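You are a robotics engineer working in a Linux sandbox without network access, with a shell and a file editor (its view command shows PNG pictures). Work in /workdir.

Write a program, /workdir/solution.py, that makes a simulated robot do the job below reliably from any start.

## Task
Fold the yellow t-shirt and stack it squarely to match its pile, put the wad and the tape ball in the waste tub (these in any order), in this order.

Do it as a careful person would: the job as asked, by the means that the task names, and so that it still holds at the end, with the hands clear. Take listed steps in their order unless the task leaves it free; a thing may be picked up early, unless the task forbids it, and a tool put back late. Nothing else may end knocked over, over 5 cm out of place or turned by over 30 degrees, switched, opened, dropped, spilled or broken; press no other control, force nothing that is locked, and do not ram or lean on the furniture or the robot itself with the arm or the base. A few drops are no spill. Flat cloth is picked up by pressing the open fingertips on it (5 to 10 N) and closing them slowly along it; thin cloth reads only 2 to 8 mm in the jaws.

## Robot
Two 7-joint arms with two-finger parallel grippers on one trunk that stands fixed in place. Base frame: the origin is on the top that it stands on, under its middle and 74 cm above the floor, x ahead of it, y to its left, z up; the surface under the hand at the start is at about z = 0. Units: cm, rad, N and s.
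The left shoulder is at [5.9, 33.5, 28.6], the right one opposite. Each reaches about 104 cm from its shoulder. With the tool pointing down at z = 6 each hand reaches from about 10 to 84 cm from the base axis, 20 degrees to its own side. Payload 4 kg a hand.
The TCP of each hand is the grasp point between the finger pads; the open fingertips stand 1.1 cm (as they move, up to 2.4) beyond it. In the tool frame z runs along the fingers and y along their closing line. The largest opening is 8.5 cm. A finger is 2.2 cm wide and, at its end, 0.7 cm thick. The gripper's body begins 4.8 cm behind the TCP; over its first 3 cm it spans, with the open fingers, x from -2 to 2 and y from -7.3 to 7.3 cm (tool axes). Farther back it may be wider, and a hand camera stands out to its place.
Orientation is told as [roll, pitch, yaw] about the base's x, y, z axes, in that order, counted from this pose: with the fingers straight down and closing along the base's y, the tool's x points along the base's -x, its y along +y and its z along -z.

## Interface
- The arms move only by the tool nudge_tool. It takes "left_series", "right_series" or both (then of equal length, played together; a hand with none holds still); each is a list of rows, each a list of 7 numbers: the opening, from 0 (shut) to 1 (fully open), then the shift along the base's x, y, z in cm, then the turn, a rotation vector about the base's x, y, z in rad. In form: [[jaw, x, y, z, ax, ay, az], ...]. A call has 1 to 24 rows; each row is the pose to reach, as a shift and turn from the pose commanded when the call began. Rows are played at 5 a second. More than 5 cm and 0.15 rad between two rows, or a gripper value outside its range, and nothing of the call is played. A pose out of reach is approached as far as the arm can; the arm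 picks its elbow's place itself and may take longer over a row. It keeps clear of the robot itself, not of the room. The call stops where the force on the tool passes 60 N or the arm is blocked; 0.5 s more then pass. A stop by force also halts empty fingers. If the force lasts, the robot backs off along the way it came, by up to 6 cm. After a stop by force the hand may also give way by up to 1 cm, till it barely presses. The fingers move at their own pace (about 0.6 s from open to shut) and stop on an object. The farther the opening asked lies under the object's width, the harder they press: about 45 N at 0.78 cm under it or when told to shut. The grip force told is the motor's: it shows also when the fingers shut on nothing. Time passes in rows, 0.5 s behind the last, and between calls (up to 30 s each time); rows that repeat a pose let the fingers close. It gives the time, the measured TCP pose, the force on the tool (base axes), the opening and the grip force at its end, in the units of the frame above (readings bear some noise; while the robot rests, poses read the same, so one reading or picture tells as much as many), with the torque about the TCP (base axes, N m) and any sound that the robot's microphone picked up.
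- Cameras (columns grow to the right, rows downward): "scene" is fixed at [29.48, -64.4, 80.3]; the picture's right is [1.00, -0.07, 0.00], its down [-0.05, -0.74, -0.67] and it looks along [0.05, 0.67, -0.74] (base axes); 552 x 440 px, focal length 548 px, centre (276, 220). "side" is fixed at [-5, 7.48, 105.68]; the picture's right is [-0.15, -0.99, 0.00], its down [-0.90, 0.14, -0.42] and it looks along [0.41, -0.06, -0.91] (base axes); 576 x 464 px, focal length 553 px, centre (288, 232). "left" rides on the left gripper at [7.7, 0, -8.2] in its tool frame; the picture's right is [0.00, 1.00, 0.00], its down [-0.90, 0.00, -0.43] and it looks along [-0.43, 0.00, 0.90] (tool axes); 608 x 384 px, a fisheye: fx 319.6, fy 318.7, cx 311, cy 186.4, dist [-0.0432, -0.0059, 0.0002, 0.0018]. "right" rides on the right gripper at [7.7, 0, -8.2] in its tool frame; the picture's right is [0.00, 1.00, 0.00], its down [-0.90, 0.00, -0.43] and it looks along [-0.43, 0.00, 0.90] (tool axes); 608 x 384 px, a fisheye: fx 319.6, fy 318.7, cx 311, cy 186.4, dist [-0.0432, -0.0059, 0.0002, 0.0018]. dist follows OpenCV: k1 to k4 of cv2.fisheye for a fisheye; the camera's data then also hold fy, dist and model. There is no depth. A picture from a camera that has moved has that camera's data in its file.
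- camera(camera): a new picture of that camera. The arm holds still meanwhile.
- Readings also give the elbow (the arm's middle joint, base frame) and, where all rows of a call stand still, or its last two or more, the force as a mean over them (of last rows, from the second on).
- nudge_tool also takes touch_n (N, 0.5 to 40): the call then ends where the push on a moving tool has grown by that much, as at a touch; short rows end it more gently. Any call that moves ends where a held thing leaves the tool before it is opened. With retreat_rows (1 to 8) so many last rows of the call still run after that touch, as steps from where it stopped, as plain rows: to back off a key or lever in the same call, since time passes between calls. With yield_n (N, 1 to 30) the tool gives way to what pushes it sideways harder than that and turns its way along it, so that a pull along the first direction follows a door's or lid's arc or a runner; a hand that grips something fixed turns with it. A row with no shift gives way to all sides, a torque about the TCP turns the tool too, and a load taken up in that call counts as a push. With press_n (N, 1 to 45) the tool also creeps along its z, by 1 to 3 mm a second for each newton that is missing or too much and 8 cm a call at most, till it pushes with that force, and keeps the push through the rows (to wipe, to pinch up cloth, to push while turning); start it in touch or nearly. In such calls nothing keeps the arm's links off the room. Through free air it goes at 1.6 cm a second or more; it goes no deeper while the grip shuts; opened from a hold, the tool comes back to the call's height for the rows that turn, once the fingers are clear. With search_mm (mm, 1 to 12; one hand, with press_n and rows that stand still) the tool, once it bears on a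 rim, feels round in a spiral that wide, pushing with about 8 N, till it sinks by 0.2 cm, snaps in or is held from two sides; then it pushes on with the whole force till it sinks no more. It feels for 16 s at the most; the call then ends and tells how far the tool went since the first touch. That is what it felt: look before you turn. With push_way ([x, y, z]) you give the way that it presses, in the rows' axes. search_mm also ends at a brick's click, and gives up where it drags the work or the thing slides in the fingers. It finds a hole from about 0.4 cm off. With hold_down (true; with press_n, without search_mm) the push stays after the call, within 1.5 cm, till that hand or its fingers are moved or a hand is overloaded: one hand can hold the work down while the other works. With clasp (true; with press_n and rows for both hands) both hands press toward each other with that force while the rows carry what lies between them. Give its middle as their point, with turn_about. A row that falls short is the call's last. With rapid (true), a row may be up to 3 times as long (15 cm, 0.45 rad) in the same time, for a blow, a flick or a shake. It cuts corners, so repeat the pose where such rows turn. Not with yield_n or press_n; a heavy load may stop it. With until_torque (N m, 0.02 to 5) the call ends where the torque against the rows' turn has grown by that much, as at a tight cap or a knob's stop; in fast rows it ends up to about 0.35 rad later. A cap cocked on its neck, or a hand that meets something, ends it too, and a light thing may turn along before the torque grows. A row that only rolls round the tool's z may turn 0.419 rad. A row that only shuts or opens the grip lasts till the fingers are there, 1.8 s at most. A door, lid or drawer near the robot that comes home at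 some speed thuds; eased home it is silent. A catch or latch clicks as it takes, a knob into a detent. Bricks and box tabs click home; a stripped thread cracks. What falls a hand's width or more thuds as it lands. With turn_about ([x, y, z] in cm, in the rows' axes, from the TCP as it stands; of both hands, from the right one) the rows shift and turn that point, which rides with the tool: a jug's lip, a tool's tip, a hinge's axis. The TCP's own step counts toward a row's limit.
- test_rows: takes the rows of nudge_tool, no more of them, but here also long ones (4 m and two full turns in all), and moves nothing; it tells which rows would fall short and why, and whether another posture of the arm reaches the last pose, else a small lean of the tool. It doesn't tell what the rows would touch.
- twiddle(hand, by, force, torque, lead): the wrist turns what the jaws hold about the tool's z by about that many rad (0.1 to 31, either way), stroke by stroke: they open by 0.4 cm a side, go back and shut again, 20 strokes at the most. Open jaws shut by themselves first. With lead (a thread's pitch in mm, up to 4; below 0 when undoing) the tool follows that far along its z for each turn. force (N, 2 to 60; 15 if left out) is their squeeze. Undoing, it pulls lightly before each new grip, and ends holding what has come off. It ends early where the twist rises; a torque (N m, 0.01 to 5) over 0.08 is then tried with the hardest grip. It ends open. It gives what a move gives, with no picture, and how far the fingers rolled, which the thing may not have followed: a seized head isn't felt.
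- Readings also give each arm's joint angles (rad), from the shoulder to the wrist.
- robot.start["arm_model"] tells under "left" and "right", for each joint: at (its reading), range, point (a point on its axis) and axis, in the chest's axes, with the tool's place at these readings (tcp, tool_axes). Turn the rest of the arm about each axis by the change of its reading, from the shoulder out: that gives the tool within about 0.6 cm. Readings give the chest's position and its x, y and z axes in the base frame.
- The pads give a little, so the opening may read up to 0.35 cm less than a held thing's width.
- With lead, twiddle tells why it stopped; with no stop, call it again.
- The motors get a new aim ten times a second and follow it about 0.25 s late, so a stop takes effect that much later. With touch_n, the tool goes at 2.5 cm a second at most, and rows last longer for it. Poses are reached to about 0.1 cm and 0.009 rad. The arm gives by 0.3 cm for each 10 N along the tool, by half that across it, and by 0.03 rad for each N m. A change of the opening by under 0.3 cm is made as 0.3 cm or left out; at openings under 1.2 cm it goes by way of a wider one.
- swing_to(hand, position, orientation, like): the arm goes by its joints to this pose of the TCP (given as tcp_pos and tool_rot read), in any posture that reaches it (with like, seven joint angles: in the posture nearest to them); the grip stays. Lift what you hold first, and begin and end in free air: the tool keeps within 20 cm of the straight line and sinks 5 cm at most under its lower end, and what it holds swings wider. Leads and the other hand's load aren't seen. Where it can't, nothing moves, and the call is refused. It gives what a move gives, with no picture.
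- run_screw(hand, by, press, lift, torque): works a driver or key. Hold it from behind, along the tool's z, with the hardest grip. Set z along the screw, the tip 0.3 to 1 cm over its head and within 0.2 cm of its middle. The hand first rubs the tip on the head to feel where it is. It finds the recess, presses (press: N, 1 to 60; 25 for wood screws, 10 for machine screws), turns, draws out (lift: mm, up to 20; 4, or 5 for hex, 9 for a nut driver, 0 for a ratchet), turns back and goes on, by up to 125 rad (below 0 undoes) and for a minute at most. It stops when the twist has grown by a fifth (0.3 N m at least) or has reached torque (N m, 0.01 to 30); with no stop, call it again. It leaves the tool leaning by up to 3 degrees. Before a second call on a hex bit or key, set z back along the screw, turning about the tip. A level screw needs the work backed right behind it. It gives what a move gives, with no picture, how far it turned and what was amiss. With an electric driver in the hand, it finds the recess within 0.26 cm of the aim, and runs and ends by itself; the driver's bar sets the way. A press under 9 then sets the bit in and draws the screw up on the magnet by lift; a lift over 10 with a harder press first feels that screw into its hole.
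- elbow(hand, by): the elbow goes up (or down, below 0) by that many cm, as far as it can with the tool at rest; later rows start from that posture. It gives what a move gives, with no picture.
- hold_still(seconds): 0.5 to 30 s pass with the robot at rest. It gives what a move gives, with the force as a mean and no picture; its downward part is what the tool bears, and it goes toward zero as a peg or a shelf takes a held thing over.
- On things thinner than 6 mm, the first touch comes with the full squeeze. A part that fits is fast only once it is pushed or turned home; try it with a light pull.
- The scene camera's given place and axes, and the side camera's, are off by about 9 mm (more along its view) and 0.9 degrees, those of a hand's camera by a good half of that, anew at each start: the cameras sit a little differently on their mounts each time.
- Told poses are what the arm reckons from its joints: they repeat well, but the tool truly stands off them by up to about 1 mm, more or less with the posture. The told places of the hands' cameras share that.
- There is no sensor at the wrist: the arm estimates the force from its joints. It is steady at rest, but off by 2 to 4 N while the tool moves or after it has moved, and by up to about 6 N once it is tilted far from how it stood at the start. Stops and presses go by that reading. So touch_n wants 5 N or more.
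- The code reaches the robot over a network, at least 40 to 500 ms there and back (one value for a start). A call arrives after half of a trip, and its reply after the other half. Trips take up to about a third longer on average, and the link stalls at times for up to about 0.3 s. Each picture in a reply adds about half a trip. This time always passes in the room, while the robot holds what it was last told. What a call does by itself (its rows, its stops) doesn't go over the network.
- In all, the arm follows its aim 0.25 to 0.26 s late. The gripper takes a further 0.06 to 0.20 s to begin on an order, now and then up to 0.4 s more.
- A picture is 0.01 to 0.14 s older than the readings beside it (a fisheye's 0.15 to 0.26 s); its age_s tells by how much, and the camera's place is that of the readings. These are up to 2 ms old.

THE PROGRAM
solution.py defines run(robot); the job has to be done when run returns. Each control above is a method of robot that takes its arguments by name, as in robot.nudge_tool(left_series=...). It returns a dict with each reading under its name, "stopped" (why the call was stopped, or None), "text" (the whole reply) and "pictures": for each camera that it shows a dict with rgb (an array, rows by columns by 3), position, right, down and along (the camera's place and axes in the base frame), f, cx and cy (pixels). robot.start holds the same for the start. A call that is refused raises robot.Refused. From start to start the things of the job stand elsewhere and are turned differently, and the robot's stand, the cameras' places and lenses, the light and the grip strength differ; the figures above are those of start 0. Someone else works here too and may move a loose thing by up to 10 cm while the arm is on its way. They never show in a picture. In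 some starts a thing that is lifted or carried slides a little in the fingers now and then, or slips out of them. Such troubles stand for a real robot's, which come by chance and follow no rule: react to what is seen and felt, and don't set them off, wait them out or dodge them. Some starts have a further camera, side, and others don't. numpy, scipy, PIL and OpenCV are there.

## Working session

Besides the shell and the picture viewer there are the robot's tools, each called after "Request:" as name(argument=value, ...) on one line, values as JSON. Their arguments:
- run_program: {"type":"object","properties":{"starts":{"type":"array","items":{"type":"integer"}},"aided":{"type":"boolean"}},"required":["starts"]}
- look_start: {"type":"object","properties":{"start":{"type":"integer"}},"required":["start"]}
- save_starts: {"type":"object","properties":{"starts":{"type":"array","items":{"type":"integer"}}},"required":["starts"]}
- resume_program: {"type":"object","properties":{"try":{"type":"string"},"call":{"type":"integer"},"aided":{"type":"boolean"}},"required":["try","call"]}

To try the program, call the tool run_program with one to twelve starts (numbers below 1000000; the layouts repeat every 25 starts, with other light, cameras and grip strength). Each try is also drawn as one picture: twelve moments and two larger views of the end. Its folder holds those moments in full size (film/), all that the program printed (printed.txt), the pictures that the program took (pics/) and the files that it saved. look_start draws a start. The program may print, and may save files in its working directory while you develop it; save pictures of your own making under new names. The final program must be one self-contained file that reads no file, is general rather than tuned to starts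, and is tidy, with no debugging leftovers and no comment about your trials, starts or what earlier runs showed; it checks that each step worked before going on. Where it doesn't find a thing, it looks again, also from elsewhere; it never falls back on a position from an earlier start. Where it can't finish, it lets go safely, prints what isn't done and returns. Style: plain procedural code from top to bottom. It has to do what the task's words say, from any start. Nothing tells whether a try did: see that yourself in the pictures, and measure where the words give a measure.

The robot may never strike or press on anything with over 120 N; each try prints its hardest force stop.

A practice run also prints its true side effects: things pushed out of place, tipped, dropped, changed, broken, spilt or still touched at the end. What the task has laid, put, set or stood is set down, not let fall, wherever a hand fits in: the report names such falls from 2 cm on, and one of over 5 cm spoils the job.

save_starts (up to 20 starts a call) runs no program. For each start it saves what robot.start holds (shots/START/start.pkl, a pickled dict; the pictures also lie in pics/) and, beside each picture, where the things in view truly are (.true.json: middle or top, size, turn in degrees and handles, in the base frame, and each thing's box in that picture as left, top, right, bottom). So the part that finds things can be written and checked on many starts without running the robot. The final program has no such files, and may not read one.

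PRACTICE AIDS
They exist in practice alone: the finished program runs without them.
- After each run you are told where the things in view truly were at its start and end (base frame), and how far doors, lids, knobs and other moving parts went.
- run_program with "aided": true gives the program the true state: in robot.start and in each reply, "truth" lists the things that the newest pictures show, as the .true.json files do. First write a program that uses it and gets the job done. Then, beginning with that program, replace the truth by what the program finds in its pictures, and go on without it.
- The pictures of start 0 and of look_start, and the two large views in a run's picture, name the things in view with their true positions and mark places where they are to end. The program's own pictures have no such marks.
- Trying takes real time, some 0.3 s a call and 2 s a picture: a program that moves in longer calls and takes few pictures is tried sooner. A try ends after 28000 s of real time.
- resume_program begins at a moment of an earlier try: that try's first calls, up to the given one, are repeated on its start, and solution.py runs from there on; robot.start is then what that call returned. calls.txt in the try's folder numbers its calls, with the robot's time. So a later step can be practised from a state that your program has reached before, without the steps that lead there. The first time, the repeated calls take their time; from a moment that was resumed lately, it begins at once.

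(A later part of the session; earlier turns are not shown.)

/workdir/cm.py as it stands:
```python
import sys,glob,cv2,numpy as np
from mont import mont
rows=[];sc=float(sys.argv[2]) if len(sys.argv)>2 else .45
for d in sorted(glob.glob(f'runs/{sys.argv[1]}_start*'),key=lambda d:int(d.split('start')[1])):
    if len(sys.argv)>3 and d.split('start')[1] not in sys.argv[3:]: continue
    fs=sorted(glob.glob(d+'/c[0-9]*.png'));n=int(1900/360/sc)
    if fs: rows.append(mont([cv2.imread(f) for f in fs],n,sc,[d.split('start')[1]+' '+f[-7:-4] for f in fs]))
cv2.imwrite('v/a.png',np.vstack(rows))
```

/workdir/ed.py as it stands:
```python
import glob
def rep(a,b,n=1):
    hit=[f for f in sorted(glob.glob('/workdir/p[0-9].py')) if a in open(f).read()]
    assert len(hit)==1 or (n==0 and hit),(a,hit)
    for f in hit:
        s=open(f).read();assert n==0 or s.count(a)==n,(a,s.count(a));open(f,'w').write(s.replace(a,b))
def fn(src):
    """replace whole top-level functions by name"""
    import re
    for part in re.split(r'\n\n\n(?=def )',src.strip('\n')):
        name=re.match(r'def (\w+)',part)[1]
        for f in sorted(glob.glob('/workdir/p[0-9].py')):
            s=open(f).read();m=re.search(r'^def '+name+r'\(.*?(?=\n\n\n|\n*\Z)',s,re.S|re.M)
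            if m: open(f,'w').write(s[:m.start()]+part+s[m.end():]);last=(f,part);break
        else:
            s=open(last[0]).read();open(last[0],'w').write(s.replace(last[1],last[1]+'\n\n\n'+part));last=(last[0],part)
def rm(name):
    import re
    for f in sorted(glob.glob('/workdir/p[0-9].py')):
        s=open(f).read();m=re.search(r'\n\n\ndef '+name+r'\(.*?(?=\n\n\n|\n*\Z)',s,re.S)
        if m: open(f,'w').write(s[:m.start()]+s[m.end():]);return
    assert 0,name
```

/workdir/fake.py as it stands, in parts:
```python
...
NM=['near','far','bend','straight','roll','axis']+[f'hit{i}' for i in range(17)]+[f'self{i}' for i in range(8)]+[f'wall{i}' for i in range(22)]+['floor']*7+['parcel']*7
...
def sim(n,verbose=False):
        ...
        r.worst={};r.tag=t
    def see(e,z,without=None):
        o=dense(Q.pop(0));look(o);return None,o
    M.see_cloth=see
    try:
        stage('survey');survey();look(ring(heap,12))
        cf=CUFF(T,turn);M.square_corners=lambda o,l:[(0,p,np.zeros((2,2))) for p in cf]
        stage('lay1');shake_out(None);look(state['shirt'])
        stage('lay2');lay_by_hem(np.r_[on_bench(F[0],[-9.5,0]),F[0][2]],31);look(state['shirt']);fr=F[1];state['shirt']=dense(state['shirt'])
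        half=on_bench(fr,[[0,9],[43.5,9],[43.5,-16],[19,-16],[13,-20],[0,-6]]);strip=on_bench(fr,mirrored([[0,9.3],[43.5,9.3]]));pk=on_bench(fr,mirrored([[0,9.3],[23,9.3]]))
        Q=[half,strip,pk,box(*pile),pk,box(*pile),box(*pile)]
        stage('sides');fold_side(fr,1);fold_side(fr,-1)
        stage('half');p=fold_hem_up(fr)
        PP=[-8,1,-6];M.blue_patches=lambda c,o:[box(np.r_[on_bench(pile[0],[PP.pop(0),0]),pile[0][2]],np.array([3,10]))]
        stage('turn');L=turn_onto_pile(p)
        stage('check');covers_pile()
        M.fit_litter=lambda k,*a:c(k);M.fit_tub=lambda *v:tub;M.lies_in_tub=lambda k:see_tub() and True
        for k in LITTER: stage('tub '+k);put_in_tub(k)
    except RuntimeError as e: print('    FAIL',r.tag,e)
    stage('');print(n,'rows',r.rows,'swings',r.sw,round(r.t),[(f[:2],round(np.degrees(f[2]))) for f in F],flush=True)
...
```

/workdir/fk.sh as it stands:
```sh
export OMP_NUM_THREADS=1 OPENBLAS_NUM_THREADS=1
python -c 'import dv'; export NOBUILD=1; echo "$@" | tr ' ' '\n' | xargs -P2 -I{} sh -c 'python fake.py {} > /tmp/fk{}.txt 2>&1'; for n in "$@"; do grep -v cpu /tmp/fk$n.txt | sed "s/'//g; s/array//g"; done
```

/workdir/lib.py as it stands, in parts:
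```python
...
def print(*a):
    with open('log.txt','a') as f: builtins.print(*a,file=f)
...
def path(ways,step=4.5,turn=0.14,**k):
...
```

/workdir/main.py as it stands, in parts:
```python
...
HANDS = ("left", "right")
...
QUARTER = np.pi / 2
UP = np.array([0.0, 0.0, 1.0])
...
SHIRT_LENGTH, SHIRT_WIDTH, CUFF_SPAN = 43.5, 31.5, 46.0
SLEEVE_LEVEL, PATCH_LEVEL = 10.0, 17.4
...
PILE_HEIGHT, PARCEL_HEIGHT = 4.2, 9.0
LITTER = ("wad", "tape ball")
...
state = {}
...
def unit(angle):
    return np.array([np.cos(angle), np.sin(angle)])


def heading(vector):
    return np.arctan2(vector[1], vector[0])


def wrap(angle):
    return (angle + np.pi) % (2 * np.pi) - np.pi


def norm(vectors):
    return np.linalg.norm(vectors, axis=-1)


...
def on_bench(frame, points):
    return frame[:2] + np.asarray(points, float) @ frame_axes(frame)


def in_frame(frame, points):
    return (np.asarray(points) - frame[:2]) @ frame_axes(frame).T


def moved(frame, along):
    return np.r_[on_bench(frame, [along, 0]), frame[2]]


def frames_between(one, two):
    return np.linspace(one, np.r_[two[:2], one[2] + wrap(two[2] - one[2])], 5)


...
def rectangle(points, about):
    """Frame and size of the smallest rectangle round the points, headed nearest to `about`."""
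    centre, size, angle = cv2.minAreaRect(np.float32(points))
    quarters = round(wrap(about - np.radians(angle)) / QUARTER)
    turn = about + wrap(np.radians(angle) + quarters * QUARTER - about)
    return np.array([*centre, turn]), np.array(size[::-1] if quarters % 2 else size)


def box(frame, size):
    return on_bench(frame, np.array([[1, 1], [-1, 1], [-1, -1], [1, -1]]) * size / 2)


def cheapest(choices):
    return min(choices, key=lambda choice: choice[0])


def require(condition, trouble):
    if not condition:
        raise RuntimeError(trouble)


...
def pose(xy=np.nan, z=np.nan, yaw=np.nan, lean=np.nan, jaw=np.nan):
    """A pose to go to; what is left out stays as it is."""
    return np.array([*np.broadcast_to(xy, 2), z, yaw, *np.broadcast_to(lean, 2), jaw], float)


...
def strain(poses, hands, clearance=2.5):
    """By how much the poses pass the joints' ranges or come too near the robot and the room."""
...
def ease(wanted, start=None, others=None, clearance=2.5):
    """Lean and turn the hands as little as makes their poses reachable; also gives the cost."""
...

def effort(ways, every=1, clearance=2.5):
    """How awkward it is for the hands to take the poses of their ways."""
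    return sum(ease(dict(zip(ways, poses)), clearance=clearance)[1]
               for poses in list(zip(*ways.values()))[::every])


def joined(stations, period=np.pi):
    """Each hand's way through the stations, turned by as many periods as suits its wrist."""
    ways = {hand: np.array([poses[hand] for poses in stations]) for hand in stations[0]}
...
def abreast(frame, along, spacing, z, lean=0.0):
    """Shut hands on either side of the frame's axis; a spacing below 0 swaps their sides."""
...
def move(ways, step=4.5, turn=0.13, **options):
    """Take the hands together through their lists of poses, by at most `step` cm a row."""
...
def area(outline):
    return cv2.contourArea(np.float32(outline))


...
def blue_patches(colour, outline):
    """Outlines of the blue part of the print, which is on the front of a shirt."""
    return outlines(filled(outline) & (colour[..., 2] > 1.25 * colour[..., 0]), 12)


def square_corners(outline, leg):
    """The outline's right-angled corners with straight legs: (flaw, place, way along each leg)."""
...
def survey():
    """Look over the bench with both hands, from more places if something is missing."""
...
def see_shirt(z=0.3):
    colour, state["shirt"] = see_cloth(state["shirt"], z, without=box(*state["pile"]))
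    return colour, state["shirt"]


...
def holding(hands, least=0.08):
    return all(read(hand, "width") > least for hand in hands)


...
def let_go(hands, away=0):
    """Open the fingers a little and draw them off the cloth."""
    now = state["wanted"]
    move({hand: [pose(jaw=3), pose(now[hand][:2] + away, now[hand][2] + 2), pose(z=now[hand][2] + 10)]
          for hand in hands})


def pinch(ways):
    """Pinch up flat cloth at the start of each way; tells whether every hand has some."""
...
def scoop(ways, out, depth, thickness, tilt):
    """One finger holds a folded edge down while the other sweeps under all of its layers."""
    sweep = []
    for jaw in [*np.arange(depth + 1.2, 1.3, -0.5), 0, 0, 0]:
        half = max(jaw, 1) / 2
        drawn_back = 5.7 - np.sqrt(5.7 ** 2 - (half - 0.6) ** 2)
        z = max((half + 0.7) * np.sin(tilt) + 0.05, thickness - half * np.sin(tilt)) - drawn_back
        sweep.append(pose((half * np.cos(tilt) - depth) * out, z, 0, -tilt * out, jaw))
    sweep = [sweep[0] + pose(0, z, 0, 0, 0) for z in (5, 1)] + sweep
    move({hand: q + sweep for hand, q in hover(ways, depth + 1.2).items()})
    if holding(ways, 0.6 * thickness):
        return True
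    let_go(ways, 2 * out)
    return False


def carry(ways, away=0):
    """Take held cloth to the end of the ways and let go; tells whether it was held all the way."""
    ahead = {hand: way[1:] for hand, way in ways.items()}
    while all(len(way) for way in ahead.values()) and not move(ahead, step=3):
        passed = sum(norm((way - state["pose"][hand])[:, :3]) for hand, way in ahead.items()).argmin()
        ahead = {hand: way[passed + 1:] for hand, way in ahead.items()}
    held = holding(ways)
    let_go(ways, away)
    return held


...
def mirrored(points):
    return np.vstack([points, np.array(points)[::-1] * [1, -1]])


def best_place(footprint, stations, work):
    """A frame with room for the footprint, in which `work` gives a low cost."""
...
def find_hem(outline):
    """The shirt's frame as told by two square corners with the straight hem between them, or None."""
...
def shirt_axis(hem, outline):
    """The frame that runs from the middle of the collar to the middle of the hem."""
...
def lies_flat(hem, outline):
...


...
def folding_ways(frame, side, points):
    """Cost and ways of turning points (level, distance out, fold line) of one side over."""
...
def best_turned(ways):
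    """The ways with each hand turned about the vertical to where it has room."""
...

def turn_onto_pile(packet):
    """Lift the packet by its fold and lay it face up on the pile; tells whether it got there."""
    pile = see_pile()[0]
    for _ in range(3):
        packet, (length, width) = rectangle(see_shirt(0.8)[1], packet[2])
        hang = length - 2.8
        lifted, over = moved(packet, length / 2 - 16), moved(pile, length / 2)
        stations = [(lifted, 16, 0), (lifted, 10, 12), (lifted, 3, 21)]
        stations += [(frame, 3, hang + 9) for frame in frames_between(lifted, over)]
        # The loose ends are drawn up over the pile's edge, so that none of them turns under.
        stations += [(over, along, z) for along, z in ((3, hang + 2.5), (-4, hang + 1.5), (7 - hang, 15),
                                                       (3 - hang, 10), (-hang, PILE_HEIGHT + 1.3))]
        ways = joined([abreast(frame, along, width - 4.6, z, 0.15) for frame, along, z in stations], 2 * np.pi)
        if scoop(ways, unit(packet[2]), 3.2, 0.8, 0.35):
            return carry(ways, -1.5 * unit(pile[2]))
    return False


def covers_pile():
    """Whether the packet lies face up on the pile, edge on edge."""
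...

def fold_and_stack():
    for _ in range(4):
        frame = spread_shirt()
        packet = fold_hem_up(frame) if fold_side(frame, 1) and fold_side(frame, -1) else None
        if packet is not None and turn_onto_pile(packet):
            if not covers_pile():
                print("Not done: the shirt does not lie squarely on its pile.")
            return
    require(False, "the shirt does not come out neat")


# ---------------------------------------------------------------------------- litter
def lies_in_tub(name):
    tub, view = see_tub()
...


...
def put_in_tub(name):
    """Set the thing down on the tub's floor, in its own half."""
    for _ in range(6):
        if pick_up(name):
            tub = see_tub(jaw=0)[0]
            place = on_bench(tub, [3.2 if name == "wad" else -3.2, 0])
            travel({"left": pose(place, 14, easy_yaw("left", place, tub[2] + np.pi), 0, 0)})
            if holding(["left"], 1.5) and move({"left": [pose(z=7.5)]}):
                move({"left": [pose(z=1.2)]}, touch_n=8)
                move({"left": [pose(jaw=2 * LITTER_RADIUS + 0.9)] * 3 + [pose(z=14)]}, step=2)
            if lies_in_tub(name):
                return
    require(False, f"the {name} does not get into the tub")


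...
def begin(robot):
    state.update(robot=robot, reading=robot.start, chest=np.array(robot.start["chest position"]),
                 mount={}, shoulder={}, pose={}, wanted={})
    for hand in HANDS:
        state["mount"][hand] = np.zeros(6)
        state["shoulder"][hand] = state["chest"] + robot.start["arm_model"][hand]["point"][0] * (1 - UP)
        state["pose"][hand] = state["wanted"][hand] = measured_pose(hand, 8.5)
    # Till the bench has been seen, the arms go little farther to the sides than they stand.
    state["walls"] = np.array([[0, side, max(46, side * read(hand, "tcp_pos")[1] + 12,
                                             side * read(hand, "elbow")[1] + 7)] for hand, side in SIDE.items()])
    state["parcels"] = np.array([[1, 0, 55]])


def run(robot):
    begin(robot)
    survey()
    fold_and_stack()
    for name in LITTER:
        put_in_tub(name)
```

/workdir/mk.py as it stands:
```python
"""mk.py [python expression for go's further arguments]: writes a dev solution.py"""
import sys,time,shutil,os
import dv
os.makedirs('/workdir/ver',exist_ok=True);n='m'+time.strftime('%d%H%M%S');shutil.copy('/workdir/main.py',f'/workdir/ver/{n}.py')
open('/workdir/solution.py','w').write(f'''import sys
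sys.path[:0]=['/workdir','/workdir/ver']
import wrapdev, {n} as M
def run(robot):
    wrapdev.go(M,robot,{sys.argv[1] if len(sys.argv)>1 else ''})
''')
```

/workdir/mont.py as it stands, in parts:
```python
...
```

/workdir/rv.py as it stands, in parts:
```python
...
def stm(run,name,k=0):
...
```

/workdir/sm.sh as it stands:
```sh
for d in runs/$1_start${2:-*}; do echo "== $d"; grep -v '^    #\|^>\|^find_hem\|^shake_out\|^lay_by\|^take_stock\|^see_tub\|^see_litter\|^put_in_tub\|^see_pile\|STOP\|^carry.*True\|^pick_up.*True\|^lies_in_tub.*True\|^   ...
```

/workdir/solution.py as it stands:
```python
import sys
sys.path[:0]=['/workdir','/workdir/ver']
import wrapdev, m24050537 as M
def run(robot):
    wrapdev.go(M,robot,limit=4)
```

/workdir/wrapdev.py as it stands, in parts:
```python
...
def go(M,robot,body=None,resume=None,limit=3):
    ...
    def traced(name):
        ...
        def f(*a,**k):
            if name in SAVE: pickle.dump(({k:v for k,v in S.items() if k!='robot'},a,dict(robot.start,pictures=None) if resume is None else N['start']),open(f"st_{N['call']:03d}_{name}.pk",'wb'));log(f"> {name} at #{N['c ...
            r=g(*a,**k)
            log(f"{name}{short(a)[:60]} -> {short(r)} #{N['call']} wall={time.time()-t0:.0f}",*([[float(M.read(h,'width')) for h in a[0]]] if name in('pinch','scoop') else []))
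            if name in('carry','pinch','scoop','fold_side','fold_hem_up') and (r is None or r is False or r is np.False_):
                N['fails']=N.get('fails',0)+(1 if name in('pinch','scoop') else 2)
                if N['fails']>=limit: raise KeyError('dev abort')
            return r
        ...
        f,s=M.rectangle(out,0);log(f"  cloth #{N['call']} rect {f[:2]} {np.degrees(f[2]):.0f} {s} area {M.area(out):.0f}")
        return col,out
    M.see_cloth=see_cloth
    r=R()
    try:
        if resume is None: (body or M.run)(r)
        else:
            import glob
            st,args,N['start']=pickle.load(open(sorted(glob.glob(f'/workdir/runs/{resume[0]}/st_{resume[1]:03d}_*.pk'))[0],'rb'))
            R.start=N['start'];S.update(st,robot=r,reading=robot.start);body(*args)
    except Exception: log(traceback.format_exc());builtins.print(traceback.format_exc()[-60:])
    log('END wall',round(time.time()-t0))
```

```bash
cd /workdir && cat > /tmp/e.py <<'E'
import sys;sys.path.insert(0,'/workdir')
from ed import *
fn('''def carry(ways, away=0):
    """Take held cloth on to the end of the ways and let go; tells whether it was held all the way."""
    ahead, arrived = ways, False
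    while not arrived:
        passed = sum(norm((way - state["pose"][hand])[:, :3]) for hand, way in ahead.items()).argmin()
        ahead = {hand: way[passed + 1:] for hand, way in ahead.items()}
        arrived = not all(len(way) for way in ahead.values()) or move(ahead, step=3)
    held = holding(ways)
    let_go(ways, away)
    return held''')
rm('lay_out')
fn('''def lies_flat(hem, outline, slack):
    frame = shirt_axis(hem, outline)
    widths = np.array([[half_width(frame, outline, side, level) for side in (1, -1)]
                       for level in (SLEEVE_LEVEL, 24, 30, 36, 41)]) - SHIRT_WIDTH / 2
    return (abs(in_frame(frame, outline)[:, 0].min()) < 3.5 and abs(wrap(frame[2] - hem[2])) < 0.05 * slack
            and widths[0].min() > 0 and abs(widths[1:]).max() < slack)


def shake_out(outline):
    """Lift a crumpled shirt by two corners far apart and draw it out so that its hem shows."""
    corners = square_corners(outline, 3)
    pairs = [(one[0] + two[0] - 0.02 * min(norm(one[1] - two[1]), 25), one, two)
             for one, two in itertools.combinations(corners, 2) if norm(one[1] - two[1]) > 16]
    if pairs:
        grips = np.array([place + 1.3 * legs.sum(0) for _, place, legs in cheapest(pairs)[1:]])
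    else:
        grips = outline[list(np.unravel_index(cdist(outline, outline).argmax(), [len(outline)] * 2))]
        grips += 0.05 * (grips[::-1] - grips)
    right, left = sorted(grips, key=lambda point: point[1])
    now = np.r_[(left + right) / 2, heading(left - right) - QUARTER]
    lift = [(now, 0, norm(left - right), 0), (now, 0, norm(left - right) - 2, 18)]
    stations = [(42, CUFF_SPAN, 41), (48, CUFF_SPAN, 38), (26, CUFF_SPAN, 28), (14, CUFF_SPAN - 2, 16),
                (9, 34, 4), (8, 32, 1.5)]
    footprint = mirrored([[6, 19], [16, 19], [36, 17], [47, 15]])

    def ways_to(place, span=np.inf):
        across = [(frame, 0, CUFF_SPAN - 8, 40) for frame in frames_between(now, moved(place, 42))[1:-1]]
        return joined([abreast(frame, along, min(spacing, span), z) for frame, along, spacing, z
                       in lift + across + [(place, *station) for station in stations]])

    def work(place):
        return 0.5 * effort(ways_to(place), 2) + effort(joined([abreast(place, 33, 28, 0)]))

    place = best_place(footprint, stations[1::4], work)
    ways = ways_to(place)
    if pinch(ways):
        move({hand: way[1:2] for hand, way in ways.items()}, step=3)
        # The hands part only till the cloth between them is taut.
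        if not move({hand: way[2:6] for hand, way in ways.items()}, touch_n=12) and state["reading"]["stopped"]:
            ways = ways_to(place, norm((state["pose"]["left"] - state["pose"]["right"])[:2]) - 2)
        carry(ways)
        state["shirt"] = on_bench(place, footprint)


def lay_by_hem(hem, width, turn_over):
    """Lift the shirt by the corners of its hem and lay it down, collar first, where it folds well."""
    swapped = np.argmin([effort(joined([abreast(hem, SHIRT_LENGTH - 1, sign * 28, 0)])) - 4 * sign
                         for sign in (1, -1)])
    before, after = np.pi * swapped * UP, np.pi * (swapped != turn_over) * UP
    lift = [(moved(hem, SHIRT_LENGTH - 1) + before, width - 3, 0), (moved(hem, 34) + before, 28, 24)]
    stations = [(along, 28 * np.cos(after[2]), z) for along, z in ((1, 46), (1, 42), (37, 5), (42, 1))]
    footprint = mirrored([[0, 6], [4, 13], [13, 20], [19, 16], [SHIRT_LENGTH + 3, 16]])

    def ways_to(place):
        across = [(frame, 28, 46) for frame in frames_between(moved(hem, 37) + before, place + after)[1:-1]]
        return joined([abreast(frame, 0, spacing, z) for frame, spacing, z in lift + across]
                      + [abreast(place, *station) for station in stations])

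    def work(place):
        folds = [(SLEEVE_LEVEL, 18, 10), (SHIRT_LENGTH - 2, 15, 10)]
        stacking = [abreast(place, along, 13, 2, 0.15) for along in (42, 7)]
        stacking += [abreast(state["pile"][0], 0, 14, 5.5, 0.15)]
        return (0.5 * effort(ways_to(place), 2) + sum(folding_ways(place, side, folds)[0] for side in (1, -1))
                + effort(joined(stacking, 2 * np.pi)))

    place = best_place(footprint, stations[::3] + [(7, 13, 2), (42, 13, 2)], work)
    ways = ways_to(place)
    if pinch(ways):
        carry(ways)
        state["shirt"] = on_bench(place, footprint)


def spread_shirt():
    """Get the shirt to lie flat with its back up; gives its frame."""
    for attempt in range(12):
        colour, outline = see_shirt()
        hem, width = find_hem(outline)
        flat = hem is not None and lies_flat(hem, outline, min(0.7 + 0.4 * attempt, 2.3))
        if hem is None:
            shake_out(outline)
        elif flat and not blue_patches(colour, outline):
            return shirt_axis(hem, outline)
        else:
            lay_by_hem(hem, width, turn_over=flat)
    return require(False, "the shirt does not come to lie flat")


def half_width(frame, outline, side, level):
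    """How far the cloth reaches to one side at a level."""
    points = in_frame(frame, outline)
    return (side * points[abs(points[:, 0] - level) < 1, 1]).max(initial=0)


def fold_side(frame, side):
    """Fold one side in to the pile's width, by its sleeve and its hem; tells whether both are in."""
    half = state["size"][1] / 2
    for _ in range(4):
        level, across = in_frame(frame, state["shirt"]).T
        sleeve = np.argmax(np.minimum(side * across, 19.5) - 0.4 * abs(level - SLEEVE_LEVEL))
        points = [(level[sleeve], min(side * across[sleeve], 19.5) - 1.5, half + 0.8),
                  (SHIRT_LENGTH - 2, half_width(frame, state["shirt"], side, SHIRT_LENGTH - 2) - 1.15, half + 0.4)]
        points = [(level, out, min(line, out - 2)) for level, out, line in points if out > half + 1.2]
        if not points:
            return True
        ways = best_turned(folding_ways(frame, side, points)[1])
        if pinch(ways):
            carry(ways)
            state["folds"].append((ways, 0))
        see_shirt()
    return False


def measure_strip(frame):
    """The frame at the middle of the strip's hem, the strip's length, and its width at the hem."""
    strip, (length, _) = rectangle(state["shirt"], frame[2])
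    level, across = in_frame(strip, state["shirt"]).T
    hem = np.median(level[(level > 0) & (abs(across) < 4)])
    left, right = np.array([[half_width(strip, state["shirt"], side, level) for level in (7 - length / 2, hem - 3)]
                            for side in (1, -1)])
    top, bottom = on_bench(strip, np.c_[[7 - length / 2, hem], (left - right) / 2])
    return np.r_[bottom, heading(bottom - top)], length / 2 + hem, left[1] + right[1]


def fold_hem_up(frame):
    """Fold the strip over to the pile's length; tells whether that gave a neat packet."""
    size = state["size"]
    for _ in range(3):
        hem, length, width = measure_strip(frame)
        travelled = 2 * (length - size[0]) - 5.5
        arc = [(0, 0), (0.13, 7), (0.31, 13), (0.52, 17), (0.72, 13.5), (0.9, 8), (1, 3.5)]
        ways = joined([abreast(hem, -0.9 - share * travelled, max(width - 5.2, 12.8), z, 0.2)
                       for share, z in arc], 2 * np.pi)
        if pinch(ways):
            carry(ways)
            state["folds"].append((ways, 0.8))
            state["shirt"] = box(moved(hem, size[0] / 2 - length), size)
            break
        see_shirt()
    outline = see_shirt(0.8)[1]
    folded = rectangle(outline, frame[2])[1]
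    return abs(folded - size).max() < 2.5 and area(outline) > 0.85 * folded.prod()


def unfold():
    """Take back the folds that were made, the last one first."""
    while state["folds"]:
        ways, height = state["folds"].pop()
        for way in ways.values():
            way[[0, -1], 2] = 1.5, height
        back = {hand: way[::-1] for hand, way in ways.items()}
        if pinch(back):
            carry(back)''')
fn('''def fold_and_stack():
    """Tells whether the shirt has come to lie neatly on its pile."""
    for _ in range(3):
        unfold()
        frame = spread_shirt()
        spread = state["shirt"]
        if (fold_side(frame, 1) and fold_side(frame, -1) and fold_hem_up(frame)
                and turn_onto_pile(frame) and covers_pile()):
            return True
        state["shirt"] = spread
    return False''')
rep('''            return carry(ways, -1.5 * unit(pile[2]))
''','''            carry(ways, -1.5 * unit(pile[2]))
            state["folds"].append((ways, PILE_HEIGHT + 0.6))
            return True
''')
rep('def turn_onto_pile(packet):','def turn_onto_pile(frame):')
rep('rectangle(see_shirt(0.8)[1], packet[2])','rectangle(see_shirt(0.8)[1], frame[2])')
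rep('mount={}, shoulder={}, pose={}, wanted={})','mount={}, shoulder={}, pose={}, wanted={}, folds=[])')
rep('''def run(robot):
    begin(robot)
    survey()
    fold_and_stack()
    for name in LITTER:
        put_in_tub(name)''','''def clear_hands():
    """Set down what is still held, and lift the hands."""
    full = [hand for hand in HANDS if state["pose"][hand][6] == 0 and holding([hand])]
    if full:
        move({hand: [pose(z=1.5)] for hand in full}, touch_n=8)
        move({hand: [pose(jaw=5.5)] * 3 for hand in full})
    move({hand: [pose(z=max(state["pose"][hand][2], 18))] for hand in HANDS})


def run(robot):
    begin(robot)
    to_do = {"shirt": "the shirt is not neatly on its pile",
             **{name: f"the {name} is not in the tub" for name in LITTER}}
    try:
        survey()
        if fold_and_stack():
            del to_do["shirt"]
        for name in LITTER:
            if put_in_tub(name):
                del to_do[name]
    except (RuntimeError, robot.Refused) as trouble:
        print(f"Stopped: {trouble}.")
    clear_hands()
    if to_do:
        print(f"Not done: {'; '.join(to_do.values())}.")''')
rep('''            if lies_in_tub(name):
                return
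    require(False, f"the {name} does not get into the tub")''','''            if lies_in_tub(name):
                return True
    return False''')
rep('"""Set the thing down on the tub\'s floor, in its own half."""','"""Set the thing down on the tub\'s floor, in its own half; tells whether it lies there."""')
rep('if holding(ways, 0.6 * thickness):','if holding(ways, 0.7 * thickness):')
E
python /tmp/e.py; sed -i "s/if name in('carry','pinch','scoop','fold_side','fold_hem_up') and/if name in('carry','pinch','scoop','fold_side','fold_hem_up','lies_flat','covers_pile') and/; s/(1 if name in('pinch','scoop') else 2)/(1 if name in('pinch','scoop','lies_flat') else 4)/" wrapdev.py
sed -i 's/F\[0\]\[2\]\],31)/F[0][2]],31,False)/; s/L=turn_onto_pile(p)/L=turn_onto_pile(fr)/; s/^        state\[.reading.\]=keep;return s.r/        state["reading"]=keep;s.r["stopped"]=None;return s.r/' fake.py; bash fk.sh 12 13 18 3 | cut -c1-200
```

```text
   lay1 15 shake_out Raxis=2.3 at=[18.4,1.1,36.3,4.3,-0.,-0.] [2.6,-29.5,36.3,-2.,0.1,-0.2]
   lay1 16 shake_out swrfloor=3.3 at=[19.3,1.6,38.2,4.2,-0.,-0.] [2.5,-30.5,38.4,-2.,0.2,-0.2]
   lay1 17 shake_out Rbend=2.4 at=[20.3,2.,40.,4.2,-0.,-0.] [1.2,-30.8,40.,-2.1,0.3,-0.1]
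   sides 53 travel><genexpr>><genexpr>>swing swrhit3=4.1 swrhit8=3.0 at=[44.,33.,18.,3.1,0.,0.] [9.4,-8.6,14.5,-0.6,0.2,-0.2]
   sides 59 fold_side>carry>let_go rj4=3.0 Rnear=4.7 at=[26.7,5.3,7.,4.2,-0.,-0.] [10.2,-18.6,7.,0.1,0.3,-0.1]
12 rows 396 swings 63 327 [(([40.72, 16.04]), -126), (([35., 15.]), -120)]
   lay1 16 shake_out swrfloor=3.3 at=[18.3,2.1,37.6,1.1,0.,0.] [1.7,-29.5,37.9,-2.,0.1,-0.1]
   lay1 18 shake_out>carry Lhit15=2.3 at=[47.7,-9.1,10.7,-0.6,0.,-0.1] [16.7,15.4,10.7,-3.8,0.1,0.1]
   sides 51 travel><genexpr>><genexpr>>swing swrhit3=4.1 swrhit8=3.0 at=[44.,33.,18.,3.1,0.,0.] [9.4,-8.6,14.5,-0.6,0.2,-0.2]
   sides 57 fold_side>carry>let_go rj4=3.0 Rnear=4.7 at=[26.7,5.3,7.,4.2,-0.,-0.] [10.2,-18.6,7.,0.1,0.3,-0.1]
13 rows 399 swings 59 319 [(([39.49, 12.42]), -128), (([35., 15.]), -120)]
   survey 1 travel><genexpr>><genexpr>>swing swlwall8=2.2 at=[39.5,33.7,40.3,6.3,0.3,-0.2] [37.4,-3.8,26.2,0.,0.,0.]
18 rows 392 swings 58 298 [(([ 1.11, -3.65]), 12), (([37., 18.]), -120)]
3 rows 374 swings 48 262 [(([ 13.11, -28.15]), 12), (([17.73, -2.52]), -35)]
```

```bash
cd /workdir && cat > t22.py <<'E'
from rv import *
from fake import NM
stm('025_start13','fold_side',1)
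fr=np.array([35,15,np.radians(-120)])
for pts in ([(13,18,10.1),(41.5,14.85,9.75)],):
    c,ways=folding_ways(fr,-1,pts);print(c,ways['right'][[0,-1]])
    for turn in np.radians(np.arange(0,360,45)):
        t={**ways,**joined([{'right':q+pose(0,0,turn,0,0)} for q in ways['right']],2*np.pi)}
        o=[]
        for i in (0,-1):
            w={h:t[h][i] for h in t};e,c=ease(w,clearance=4);s=strain(e,['right'],4);o+=[round(c,2),(e['right']-w['right'])[3:6],{NM[i]:float(round(s[i],1)) for i in np.flatnonzero(s>.05)}]
        print(round(t['right'][0,3],2),*o)
E
python t22.py
```

```text
0.7201011369392951 [[  1.39 -13.52   0.    -2.09   0.     0.     0.  ]
 [ 10.22 -18.62   1.    -2.09   0.     0.     0.  ]]
-2.09 2.71 [-0.16 -0.19 -0.17] {'near': 0.6, 'hit2': 1.6, 'hit3': 0.9} 0.34 [ 0.01 -0.16 -0.29] {'near': 0.1}
-1.31 4.51 [ 0.52  0.25 -0.06] {'near': 0.8, 'hit1': 0.7, 'hit3': 0.8, 'hit8': 0.4, 'hit9': 0.3} 0.41 [-0.06  0.06 -0.34] {'near': 0.1, 'hit3': 0.1}
-0.52 2.55 [-0.07  0.27 -0.06] {'near': 0.6, 'hit1': 1.4, 'hit8': 0.3, 'hit9': 0.2} 2.0 [-0.19  0.22 -0.32] {'near': 0.9, 'hit3': 0.6, 'hit8': 0.3}
0.26 1.3 [0.01 0.52 0.14] {'near': 0.1, 'hit1': 0.3} 0.68 [ 0.07 -0.37 -0.17] {'near': 0.1, 'roll': 0.1}
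1.05 1.1 [ 0.05 -0.09 -0.18] {'near': 0.2, 'straight': 0.4, 'roll': 0.1, 'hit1': 0.8, 'hit4': 0.5, 'hit6': 0.3} 0.48 [-0.02 -0.13 -0.3 ] {'near': 0.1, 'roll': 0.1}
-4.45 2.98 [-0.4  -0.1  -0.18] {'near': 0.3, 'straight': 0.4, 'hit4': 1.4, 'hit6': 0.3} 0.47 [-0.01  0.05 -0.34] {'near': 0.1, 'roll': 0.1}
-3.67 3.25 [ 0.43 -0.69  0.  ] {'near': 0.3, 'floor': 0.1} 1.63 [-0.31  0.2  -0.33] {'near': 0.5, 'hit8': 0.3}
-2.88 1.88 [0.07 0.46 0.07] {'near': 0.1, 'roll': 0.3, 'hit2': 0.8} 0.61 [ 0.06 -0.4  -0.15] {'near': 0.1}
```

```bash
cd /workdir && cat > /tmp/e.py <<'E'
import sys;sys.path.insert(0,'/workdir')
from ed import *
fn('''def effort(ways, every=1, clearance=2.5):
    """How awkward it is for the hands to take the poses of their ways, one after the other."""
    total, eased_by = 0, None
    for poses in list(zip(*ways.values()))[::every]:
        wanted = dict(zip(ways, poses))
        eased, cost = ease(wanted, eased_by, clearance=clearance)
        total, eased_by = total + cost, {hand: (eased[hand] - wanted[hand])[3:6] for hand in ways}
    return total''')
rep('''        across = [(frame, 0, CUFF_SPAN - 8, 40) for frame in frames_between(now, moved(place, 42))[1:-1]]
''','''        across = [(frame, 0, spacing, 40) for frame, spacing
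                  in zip(frames_between(now, moved(place, 42))[1:], (28, 35, 41))]
''')
E
python /tmp/e.py; bash fk.sh 12 13 18 8 0 16 | cut -c1-200
```

```text
   lay1 18 shake_out>carry Lhit15=2.4 at=[50.,-3.,9.3,2.5,0.1,-0.1] [18.2,18.7,9.3,-3.7,-0.1,0.2]
12 rows 388 swings 62 319 [(([40.41, 17.15]), -124), (([35., 15.]), -120)]
   lay1 18 shake_out>carry Lhit15=2.3 at=[47.7,-9.1,10.7,-0.6,0.,-0.1] [16.7,15.4,10.7,-3.8,0.1,0.1]
13 rows 392 swings 59 303 [(([39.49, 12.42]), -128), (([35., 15.]), -120)]
   survey 1 travel><genexpr>><genexpr>>swing swlwall8=2.2 at=[39.5,33.7,40.3,6.3,0.3,-0.2] [37.4,-3.8,26.2,0.,0.,0.]
   lay1 19 shake_out>carry Lhit16=2.3 at=[47.4,13.,2.7,-0.3,0.1,-0.] [16.,23.3,2.8,-3.4,-0.,0.1]
   lay2 32 lay_by_hem>carry Lparcel=2.2 at=[30.2,-21.8,4.3,2.6,-0.1,0.] [6.,-7.8,4.3,-0.3,-0.3,0.1]
18 rows 385 swings 61 325 [(([34.38, 26.23]), -108), (([37., 18.]), -120)]
8 rows 373 swings 46 263 [(([ 12.07, -31.68]), 12), (([ 15.3 , -28.41]), 25)]
0 rows 378 swings 50 290 [(([ 11., -29.]), 10), (([14.42, -0.49]), -42)]
16 rows 384 swings 48 274 [(([  9.5, -32.5]), 10), (([12.5, -1. ]), -50)]
```

```bash
cd /workdir && python mk.py "limit=4"
```

```text
(no output)
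```

Request:
run_program(starts=[37,38,43,33,5,9], aided=true)

```text
start 37: the program ran to its end; ended at 636 s after 156 calls; force stops 0; side effects: none; picture: runs/026_start37/film.png
truly, at the start (base frame, cm): yellow t-shirt middle [9.7, -13.9, 3.2], its own corners (two of the hem, then the upper outer ends) [[4.0, -8.3, 0.1], [9.5, -13.1, 0.1], [5.7, -24.2, 0.1], [11.7, -4.6, 0.1]], the middle of its top edge [13.6, -21.6, 0.5], 21% lying open; wad middle [44.6, 10.9, 1.8], turned 140.0 degrees; waste tub top [57.1, 38.7, 0.4], turned -135.0 degrees; tape ball middle [56.5, 21.5, 1.7], turned 14.0 degrees; returned parcel middle [58.4, -8.9, 3.0], turned -136.0 degrees; folded yellow t-shirt middle [33.3, 32.7, 3.1], turned -111.0 degrees; folded yellow t-shirt middle [33.2, 33.0, 1.0], turned -113.0 degrees; returned parcel middle [38.6, -28.7, 3.8], turned -134.0 degrees; waste tub middle [57.1, 38.7, 3.0], turned -135.0 degrees; returned parcel middle [77.5, 10.2, 5.0], turned -133.0 degrees
truly, at the end (base frame, cm): yellow t-shirt middle [32.4, 33.2, 5.6], its own corners (two of the hem, then the upper outer ends) [[42.6, 37.1, 4.8], [36.7, 25.7, 5.7], [33.6, 29.6, 5.9], [35.8, 37.1, 6.1]], the middle of its top edge [44.1, 29.6, 4.3], 29% lying open; wad middle [59.1, 36.8, 2.2], turned 136.0 degrees; waste tub top [57.1, 38.7, 0.4], turned -135.0 degrees; tape ball middle [54.6, 41.5, 2.1], turned 12.0 degrees; returned parcel middle [38.6, -28.7, 3.8], turned -134.0 degrees; waste tub middle [57.1, 38.7, 3.0], turned -135.0 degrees; returned parcel middle [58.4, -8.9, 3.0], turned -136.0 degrees; folded yellow t-shirt middle [33.3, 32.7, 3.1], turned -111.0 degrees; folded yellow t-shirt middle [33.2, 33.0, 1.0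], turned -113.0 degrees; returned parcel middle [77.5, 10.2, 5.0], turned -133.0 degrees; returned parcel middle [19.5, -47.8, 2.8], turned -133.0 degrees

start 38: the program ran to its end; ended at 615 s after 146 calls; force stops 0; side effects: none; picture: runs/026_start38/film.png
truly, at the start (base frame, cm): yellow t-shirt middle [9.3, -12.2, 3.2], its own corners (two of the hem, then the upper outer ends) [[3.4, -6.9, 0.1], [9.1, -11.5, 0.1], [5.7, -22.7, 0.1], [11.0, -2.9, 0.1]], the middle of its top edge [13.5, -19.8, 0.5], 21% lying open; wad middle [42.3, 15.0, 1.8], turned -69.0 degrees; waste tub top [57.1, 38.7, 0.4], turned -135.0 degrees; tape ball middle [48.6, 0.7, 1.7], turned 28.0 degrees; folded yellow t-shirt middle [31.0, 33.1, 3.1], turned -138.0 degrees; folded yellow t-shirt middle [30.9, 33.2, 1.0], turned -141.0 degrees; returned parcel middle [38.6, -28.7, 3.8], turned -134.0 degrees; returned parcel middle [58.4, -8.9, 3.0], turned -136.0 degrees; waste tub middle [57.1, 38.7, 3.0], turned -135.0 degrees
truly, at the end (base frame, cm): yellow t-shirt middle [30.9, 33.9, 5.5], its own corners (two of the hem, then the upper outer ends) [[43.1, 31.9, 4.3], [32.7, 25.9, 5.0], [27.3, 29.9, 5.3], [37.4, 33.5, 5.2]], the middle of its top edge [39.5, 26.0, 4.3], 28% lying open; wad middle [59.1, 36.0, 2.2], turned -66.0 degrees; waste tub top [57.0, 38.5, 0.4], turned -135.0 degrees; tape ball middle [54.4, 41.2, 2.1], turned 28.0 degrees; returned parcel middle [38.6, -28.7, 3.8], turned -134.0 degrees; waste tub middle [57.0, 38.5, 3.0], turned -135.0 degrees; returned parcel middle [58.4, -8.9, 3.0], turned -136.0 degrees; folded yellow t-shirt middle [31.0, 33.1, 3.1], turned -138.0 degrees; folded yellow t-shirt middle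 [30.9, 33.2, 1.0], turned -141.0 degrees; returned parcel middle [77.5, 10.2, 5.0], turned -133.0 degrees; returned parcel middle [19.5, -47.8, 2.8], turned -133.0 degrees

start 43: the program ran to its end; ended at 622 s after 156 calls; force stops 0; side effects: none; picture: runs/026_start43/film.png
truly, at the start (base frame, cm): yellow t-shirt middle [9.1, -13.4, 3.2], its own corners (two of the hem, then the upper outer ends) [[3.3, -8.0, 0.1], [8.9, -12.7, 0.1], [5.2, -23.8, 0.1], [11.0, -4.2, 0.1]], the middle of its top edge [13.2, -21.1, 0.5], 20% lying open; wad middle [47.8, 20.5, 1.8], turned 116.0 degrees; waste tub top [57.1, 38.7, 0.4], turned -135.0 degrees; tape ball middle [58.5, 10.4, 1.7], turned -163.0 degrees; folded yellow t-shirt middle [30.6, 34.5, 3.1], turned -118.0 degrees; folded yellow t-shirt middle [31.0, 35.2, 1.0], turned -120.0 degrees; waste tub middle [57.1, 38.7, 3.0], turned -135.0 degrees; returned parcel middle [58.4, -8.9, 3.0], turned -136.0 degrees; returned parcel middle [38.6, -28.7, 3.8], turned -134.0 degrees
truly, at the end (base frame, cm): yellow t-shirt middle [29.4, 34.8, 5.8], its own corners (two of the hem, then the upper outer ends) [[38.5, 38.2, 5.1], [33.5, 28.5, 5.8], [29.1, 31.6, 5.5], [33.3, 36.9, 5.5]], the middle of its top edge [39.9, 28.5, 4.3], 28% lying open; wad middle [58.8, 36.5, 2.2], turned 122.0 degrees; waste tub top [57.1, 38.7, 0.4], turned -135.0 degrees; tape ball middle [54.1, 41.1, 2.1], turned -166.0 degrees; returned parcel middle [38.6, -28.7, 3.8], turned -134.0 degrees; waste tub middle [57.1, 38.7, 3.0], turned -135.0 degrees; returned parcel middle [58.4, -8.9, 3.0], turned -136.0 degrees; folded yellow t-shirt middle [30.6, 34.5, 3.1], turned -118.0 degrees; folded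 yellow t-shirt middle [31.0, 35.2, 1.0], turned -120.0 degrees; returned parcel middle [77.5, 10.2, 5.0], turned -133.0 degrees; returned parcel middle [19.5, -47.8, 2.8], turned -133.0 degrees

start 33: the program ran to its end; ended at 538 s after 136 calls; force stops 0; side effects: none; picture: runs/026_start33/film.png
truly, at the start (base frame, cm): yellow t-shirt middle [38.6, -34.3, 3.2], its own corners (two of the hem, then the upper outer ends) [[30.8, -35.7, 0.1], [37.9, -34.1, 0.1], [44.6, -43.6, 0.1], [32.2, -27.3, 0.1]], the middle of its top edge [47.2, -35.6, 0.5], 21% lying open; wad middle [47.3, 10.3, 1.8], turned -165.0 degrees; waste tub top [38.0, 37.7, 0.4], turned -90.0 degrees; tape ball middle [59.7, 18.8, 1.7], turned 20.0 degrees; folded yellow t-shirt middle [21.4, 11.7, 3.1], turned -105.0 degrees; waste tub middle [38.0, 37.7, 3.0], turned -90.0 degrees; folded yellow t-shirt middle [21.2, 11.9, 1.0], turned -107.0 degrees; returned parcel middle [72.6, -23.0, 3.8], turned -89.0 degrees; returned parcel middle [72.6, 32.0, 5.0], turned -88.0 degrees; returned parcel middle [72.6, 5.0, 3.0], turned -91.0 degrees
truly, at the end (base frame, cm): yellow t-shirt middle [20.9, 12.6, 5.6], its own corners (two of the hem, then the upper outer ends) [[29.0, 14.4, 4.7], [24.7, 2.6, 4.6], [24.4, 8.6, 5.4], [25.0, 17.0, 6.0]], the middle of its top edge [33.3, 9.7, 3.7], 31% lying open; wad middle [40.6, 36.8, 2.2], turned 179.0 degrees; waste tub top [38.2, 37.2, 0.4], turned -91.0 degrees; tape ball middle [34.1, 36.9, 2.1], turned 17.0 degrees; waste tub middle [38.2, 37.2, 3.0], turned -91.0 degrees; returned parcel middle [72.6, -23.0, 3.8], turned -89.0 degrees; folded yellow t-shirt middle [21.4, 11.7, 3.1], turned -105.0 degrees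; folded yellow t-shirt middle [21.2, 11.9, 1.0], turned -107.0 degrees; returned parcel middle [72.6, -50.0, 2.8], turned -88.0 degrees; green shorts middle [30.0, -69.2, 4.0], its own corners (two of the hem, then the upper outer ends) [[35.7, -87.6, 3.3], [37.3, -85.8, 4.2], [45.3, -74.5, 3.3], [45.3, -75.5, 4.3]], the middle of its top edge [46.1, -56.5, 4.9], 33% lying open; folded green shorts middle [32.4, -71.9, 2.4], turned -89.0 degrees; folded green shorts middle [30.4, -72.2, 0.8], turned -91.0 degrees

start 5: the program ran to its end; ended at 534 s after 97 calls; force stops 0; side effects: none; picture: runs/026_start5/film.png
truly, at the start (base frame, cm): yellow t-shirt middle [32.8, -30.0, 3.2], its own corners (two of the hem, then the upper outer ends) [[24.9, -30.5, 0.1], [32.1, -29.6, 0.1], [37.9, -39.8, 0.1], [27.2, -22.4, 0.1]], the middle of its top edge [41.2, -32.1, 0.5], 21% lying open; wad middle [43.0, 11.4, 1.8], turned 132.0 degrees; waste tub top [38.0, 42.7, 0.4], turned -90.0 degrees; tape ball middle [55.6, 10.8, 1.7], turned -67.0 degrees; folded yellow t-shirt middle [23.9, 14.2, 3.1], turned -72.0 degrees; folded yellow t-shirt middle [23.7, 14.9, 1.0], turned -74.0 degrees; waste tub middle [38.0, 42.7, 3.0], turned -90.0 degrees; returned parcel middle [72.6, 10.0, 3.0], turned -91.0 degrees
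truly, at the end (base frame, cm): yellow t-shirt middle [35.3, -4.0, 1.5], its own corners (two of the hem, then the upper outer ends) [[56.6, -16.0, 1.7], [42.5, 3.8, 0.9], [14.7, -1.8, 0.6], [34.6, 5.7, 2.8]], the middle of its top edge [29.6, -1.3, 0.1], 39% lying open; wad middle [43.0, 11.4, 1.8], turned 132.0 degrees; waste tub top [38.0, 42.7, 0.4], turned -90.0 degrees; tape ball middle [55.6, 10.8, 1.7], turned -67.0 degrees; returned parcel middle [72.6, -18.0, 3.8], turned -89.0 degrees; green shorts middle [30.1, -64.2, 4.0], its own corners (two of the hem, then the upper outer ends) [[35.8, -82.6, 3.3], [37.3, -80.8, 4.2], [45.4, -69.4, 3.3], [45.3, -70.5, 4.3]], the middle of its top edge [46.1, -51.5, 4.9], 33% lying open; folded green shorts middle [32.4, -66.9, 2.4], turned -89.0 degrees; folded green shorts middle [30.5, -67.2, 0.8], turned -91.0 degrees; returned parcel middle [72.6, -45.0, 2.8], turned -88.0 degrees; returned parcel middle [72.6, 10.0, 3.0], turned -91.0 degrees
          ^^^^^^^^^^^^^^^^^^^^^^^^^^^
KeyError: 'dev abort'

start 9: the program ran to its end; ended at 518 s after 131 calls; force stops 0; side effects: none; picture: runs/026_start9/film.png
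truly, at the start (base frame, cm): yellow t-shirt middle [34.2, -27.6, 3.2], its own corners (two of the hem, then the upper outer ends) [[26.3, -28.5, 0.1], [33.5, -27.3, 0.1], [39.7, -37.2, 0.1], [28.3, -20.2, 0.1]], the middle of its top edge [42.7, -29.4, 0.5], 20% lying open; wad middle [45.9, 29.9, 1.8], turned 127.0 degrees; waste tub top [38.0, 42.7, 0.4], turned -90.0 degrees; tape ball middle [44.7, 20.7, 1.7], turned -145.0 degrees; returned parcel middle [72.6, -18.0, 3.8], turned -89.0 degrees; returned parcel middle [72.6, 10.0, 3.0], turned -91.0 degrees; waste tub middle [38.0, 42.7, 3.0], turned -90.0 degrees; folded yellow t-shirt middle [22.0, 13.5, 3.1], turned -106.0 degrees; folded yellow t-shirt middle [21.8, 13.9, 1.0], turned -109.0 degrees
truly, at the end (base frame, cm): yellow t-shirt middle [21.3, 13.9, 5.5], its own corners (two of the hem, then the upper outer ends) [[31.2, 17.2, 4.6], [26.7, 5.5, 5.1], [21.8, 7.2, 5.2], [22.4, 16.3, 5.8]], the middle of its top edge [33.5, 11.6, 4.1], 29% lying open; wad middle [40.8, 42.1, 2.2], turned 127.0 degrees; waste tub top [38.1, 42.3, 0.4], turned -91.0 degrees; tape ball middle [34.2, 42.0, 2.1], turned -146.0 degrees; waste tub middle [38.1, 42.3, 3.0], turned -91.0 degrees; returned parcel middle [72.6, -45.0, 2.8], turned -88.0 degrees; returned parcel middle [72.6, -18.0, 3.8], turned -89.0 degrees; folded yellow t-shirt middle [22.0, 13.5, 3.1], turned -106.0 degrees; green shorts middle [30.0, -64.2, 4.0], its own corners (two of the hem, then the upper outer ends) [[35.7, -82.6, 3.3], [37.3, -80.8, 4.2], [45.3, -69.5, 3.3], [45.3, -70.5, 4.3]], the middle of its top edge [46.1, -51.5, 4.9], 33% lying open; folded yellow t-shirt middle [21.8, 13.9, 1.0], turned -109.0 degrees; returned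 parcel middle [72.6, 37.0, 5.0], turned -88.0 degrees; folded green shorts middle [32.4, -66.9, 2.4], turned -89.0 degrees; folded green shorts middle [30.4, -67.2, 0.8], turned -91.0 degrees
```

```bash
cd /workdir; sed -i 's/|STOP\\|/|STOP\\|changed by as much\\|/' sm.sh; bash sm.sh 026; rm v/a.png; python cm.py 026 0.56
```

```text
== runs/026_start33
best_place [ 10.98 -32.7 0.21] #12;pinch True #17 [0.24, 0.52];lies_flat False #27;best_place [ 15.3 -28.41 0.44] #27;pinch True #32 [0.48, 0.28];lies_flat True #41;spread_shirt [ 16.09 -29.35 0.46] #41;pinch True #46 [0.6, 0.28];fold_side True #54;pinch True #60 [0.56, 0.2];fold_side True #67;pinch True #72 [0.68, 0.16];fold_hem_up True #78;scoop<5> -> True #89 [0.84, 0.8];turn_onto_pile True #96;covers_pile True #101;END wall 1205;
== runs/026_start37
best_place [38.86 17.5 -2.14] #11;pinch True #16 [0.25, 0.4];lies_flat False #33;best_place [35. 15. -2.09] #33;pinch True #38 [0.47, 0.45];lies_flat True #52;spread_shirt [33.94 15.73 -2.06] #52;pinch True #57 [0.47, 0.25];fold_side True #65;pinch True #72 [0.65, 0.45];fold_side True #79;pinch True #85 [0.2, 0.4];fold_hem_up True #92;scoop<5> -> True #105 [0.75, 0.85];turn_onto_pile True #109;covers_pile True #114;END wall 1312;
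== runs/026_start38
best_place [33. 22. -1.92] #11;pinch True #16 [0.53, 0.53];lies_flat False #27;best_place [35. 16. -2.09] #27;pinch True #33 [0.44, 0.32];lies_flat True #44;spread_shirt [33.99 17.02 -2.07] #44;pinch True #49 [0.68, 0.27];fold_side True #57;pinch True #63 [0.48, 0.27];fold_side True #71;pinch True #77 [0.32, 0.24];fold_hem_up True #84;scoop<5> -> True #97 [0.83, 0.83];turn_onto_pile True #101;covers_pile True #105;END wall 1314;
== runs/026_start43
best_place [ 2.34 -4.95 0.26] #11;pinch True #16 [0.25, 0.35];lies_flat False #32;best_place [31.2 22.14 -1.9 ] #32;pinch True #37 [0.55, 0.35];lies_flat True #57;spread_shirt [31.05 22.21 -1.91] #57;pinch True #62 [0.28, 0.35];fold_side True #70;pinch True #75 [0.45, 0.25];fold_side True #83;pinch True #89 [0.2, 0.2];fold_hem_up True #95;scoop<5> -> True #108 [0.72, 0.72];turn_onto_pile True #112;covers_pile True #116;END wall 1317;
== runs/026_start5
best_place [ 13.11 -29.15 0.2 ] #12;pinch True #17 [0.27, 0.33];best_place [ 13.11 -29.15 0.2 ] #27;pinch True #32 [0.45, 0.33];lies_flat False #43;best_place [17.36 -3.76 -0.65] #43;pinch True #48 [0.24, 0.24];lies_flat True #62;best_place [16.64 -2.24 -0.74] #62;pinch False #68 [3.0, 3.0];lies_flat True #74;best_place [16.5 -3. -0.7] #74;pinch False #80 [3.0, 3.0];lies_flat True #86;best_place [16. -3. -0.7] #86;pinch True #91 [0.09, 0.15];carry False #97;KeyError: 'dev abort';;END wall 1331;
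== runs/026_start9
best_place [ 12.94 -27.35 0.19] #12;pinch True #17 [0.24, 0.28];lies_flat False #27;best_place [ 16.27 -25.28 0.49] #27;pinch True #32 [0.56, 0.48];lies_flat True #41;spread_shirt [ 17.09 -27.37 0.54] #41;pinch True #46 [0.68, 0.6];fold_side True #54;pinch True #59 [0.28, 0.2];fold_side True #66;pinch True #71 [0.52, 0.6];fold_hem_up True #77;scoop<5> -> True #88 [0.68, 0.72];turn_onto_pile True #92;covers_pile True #96;END wall 1175;
```

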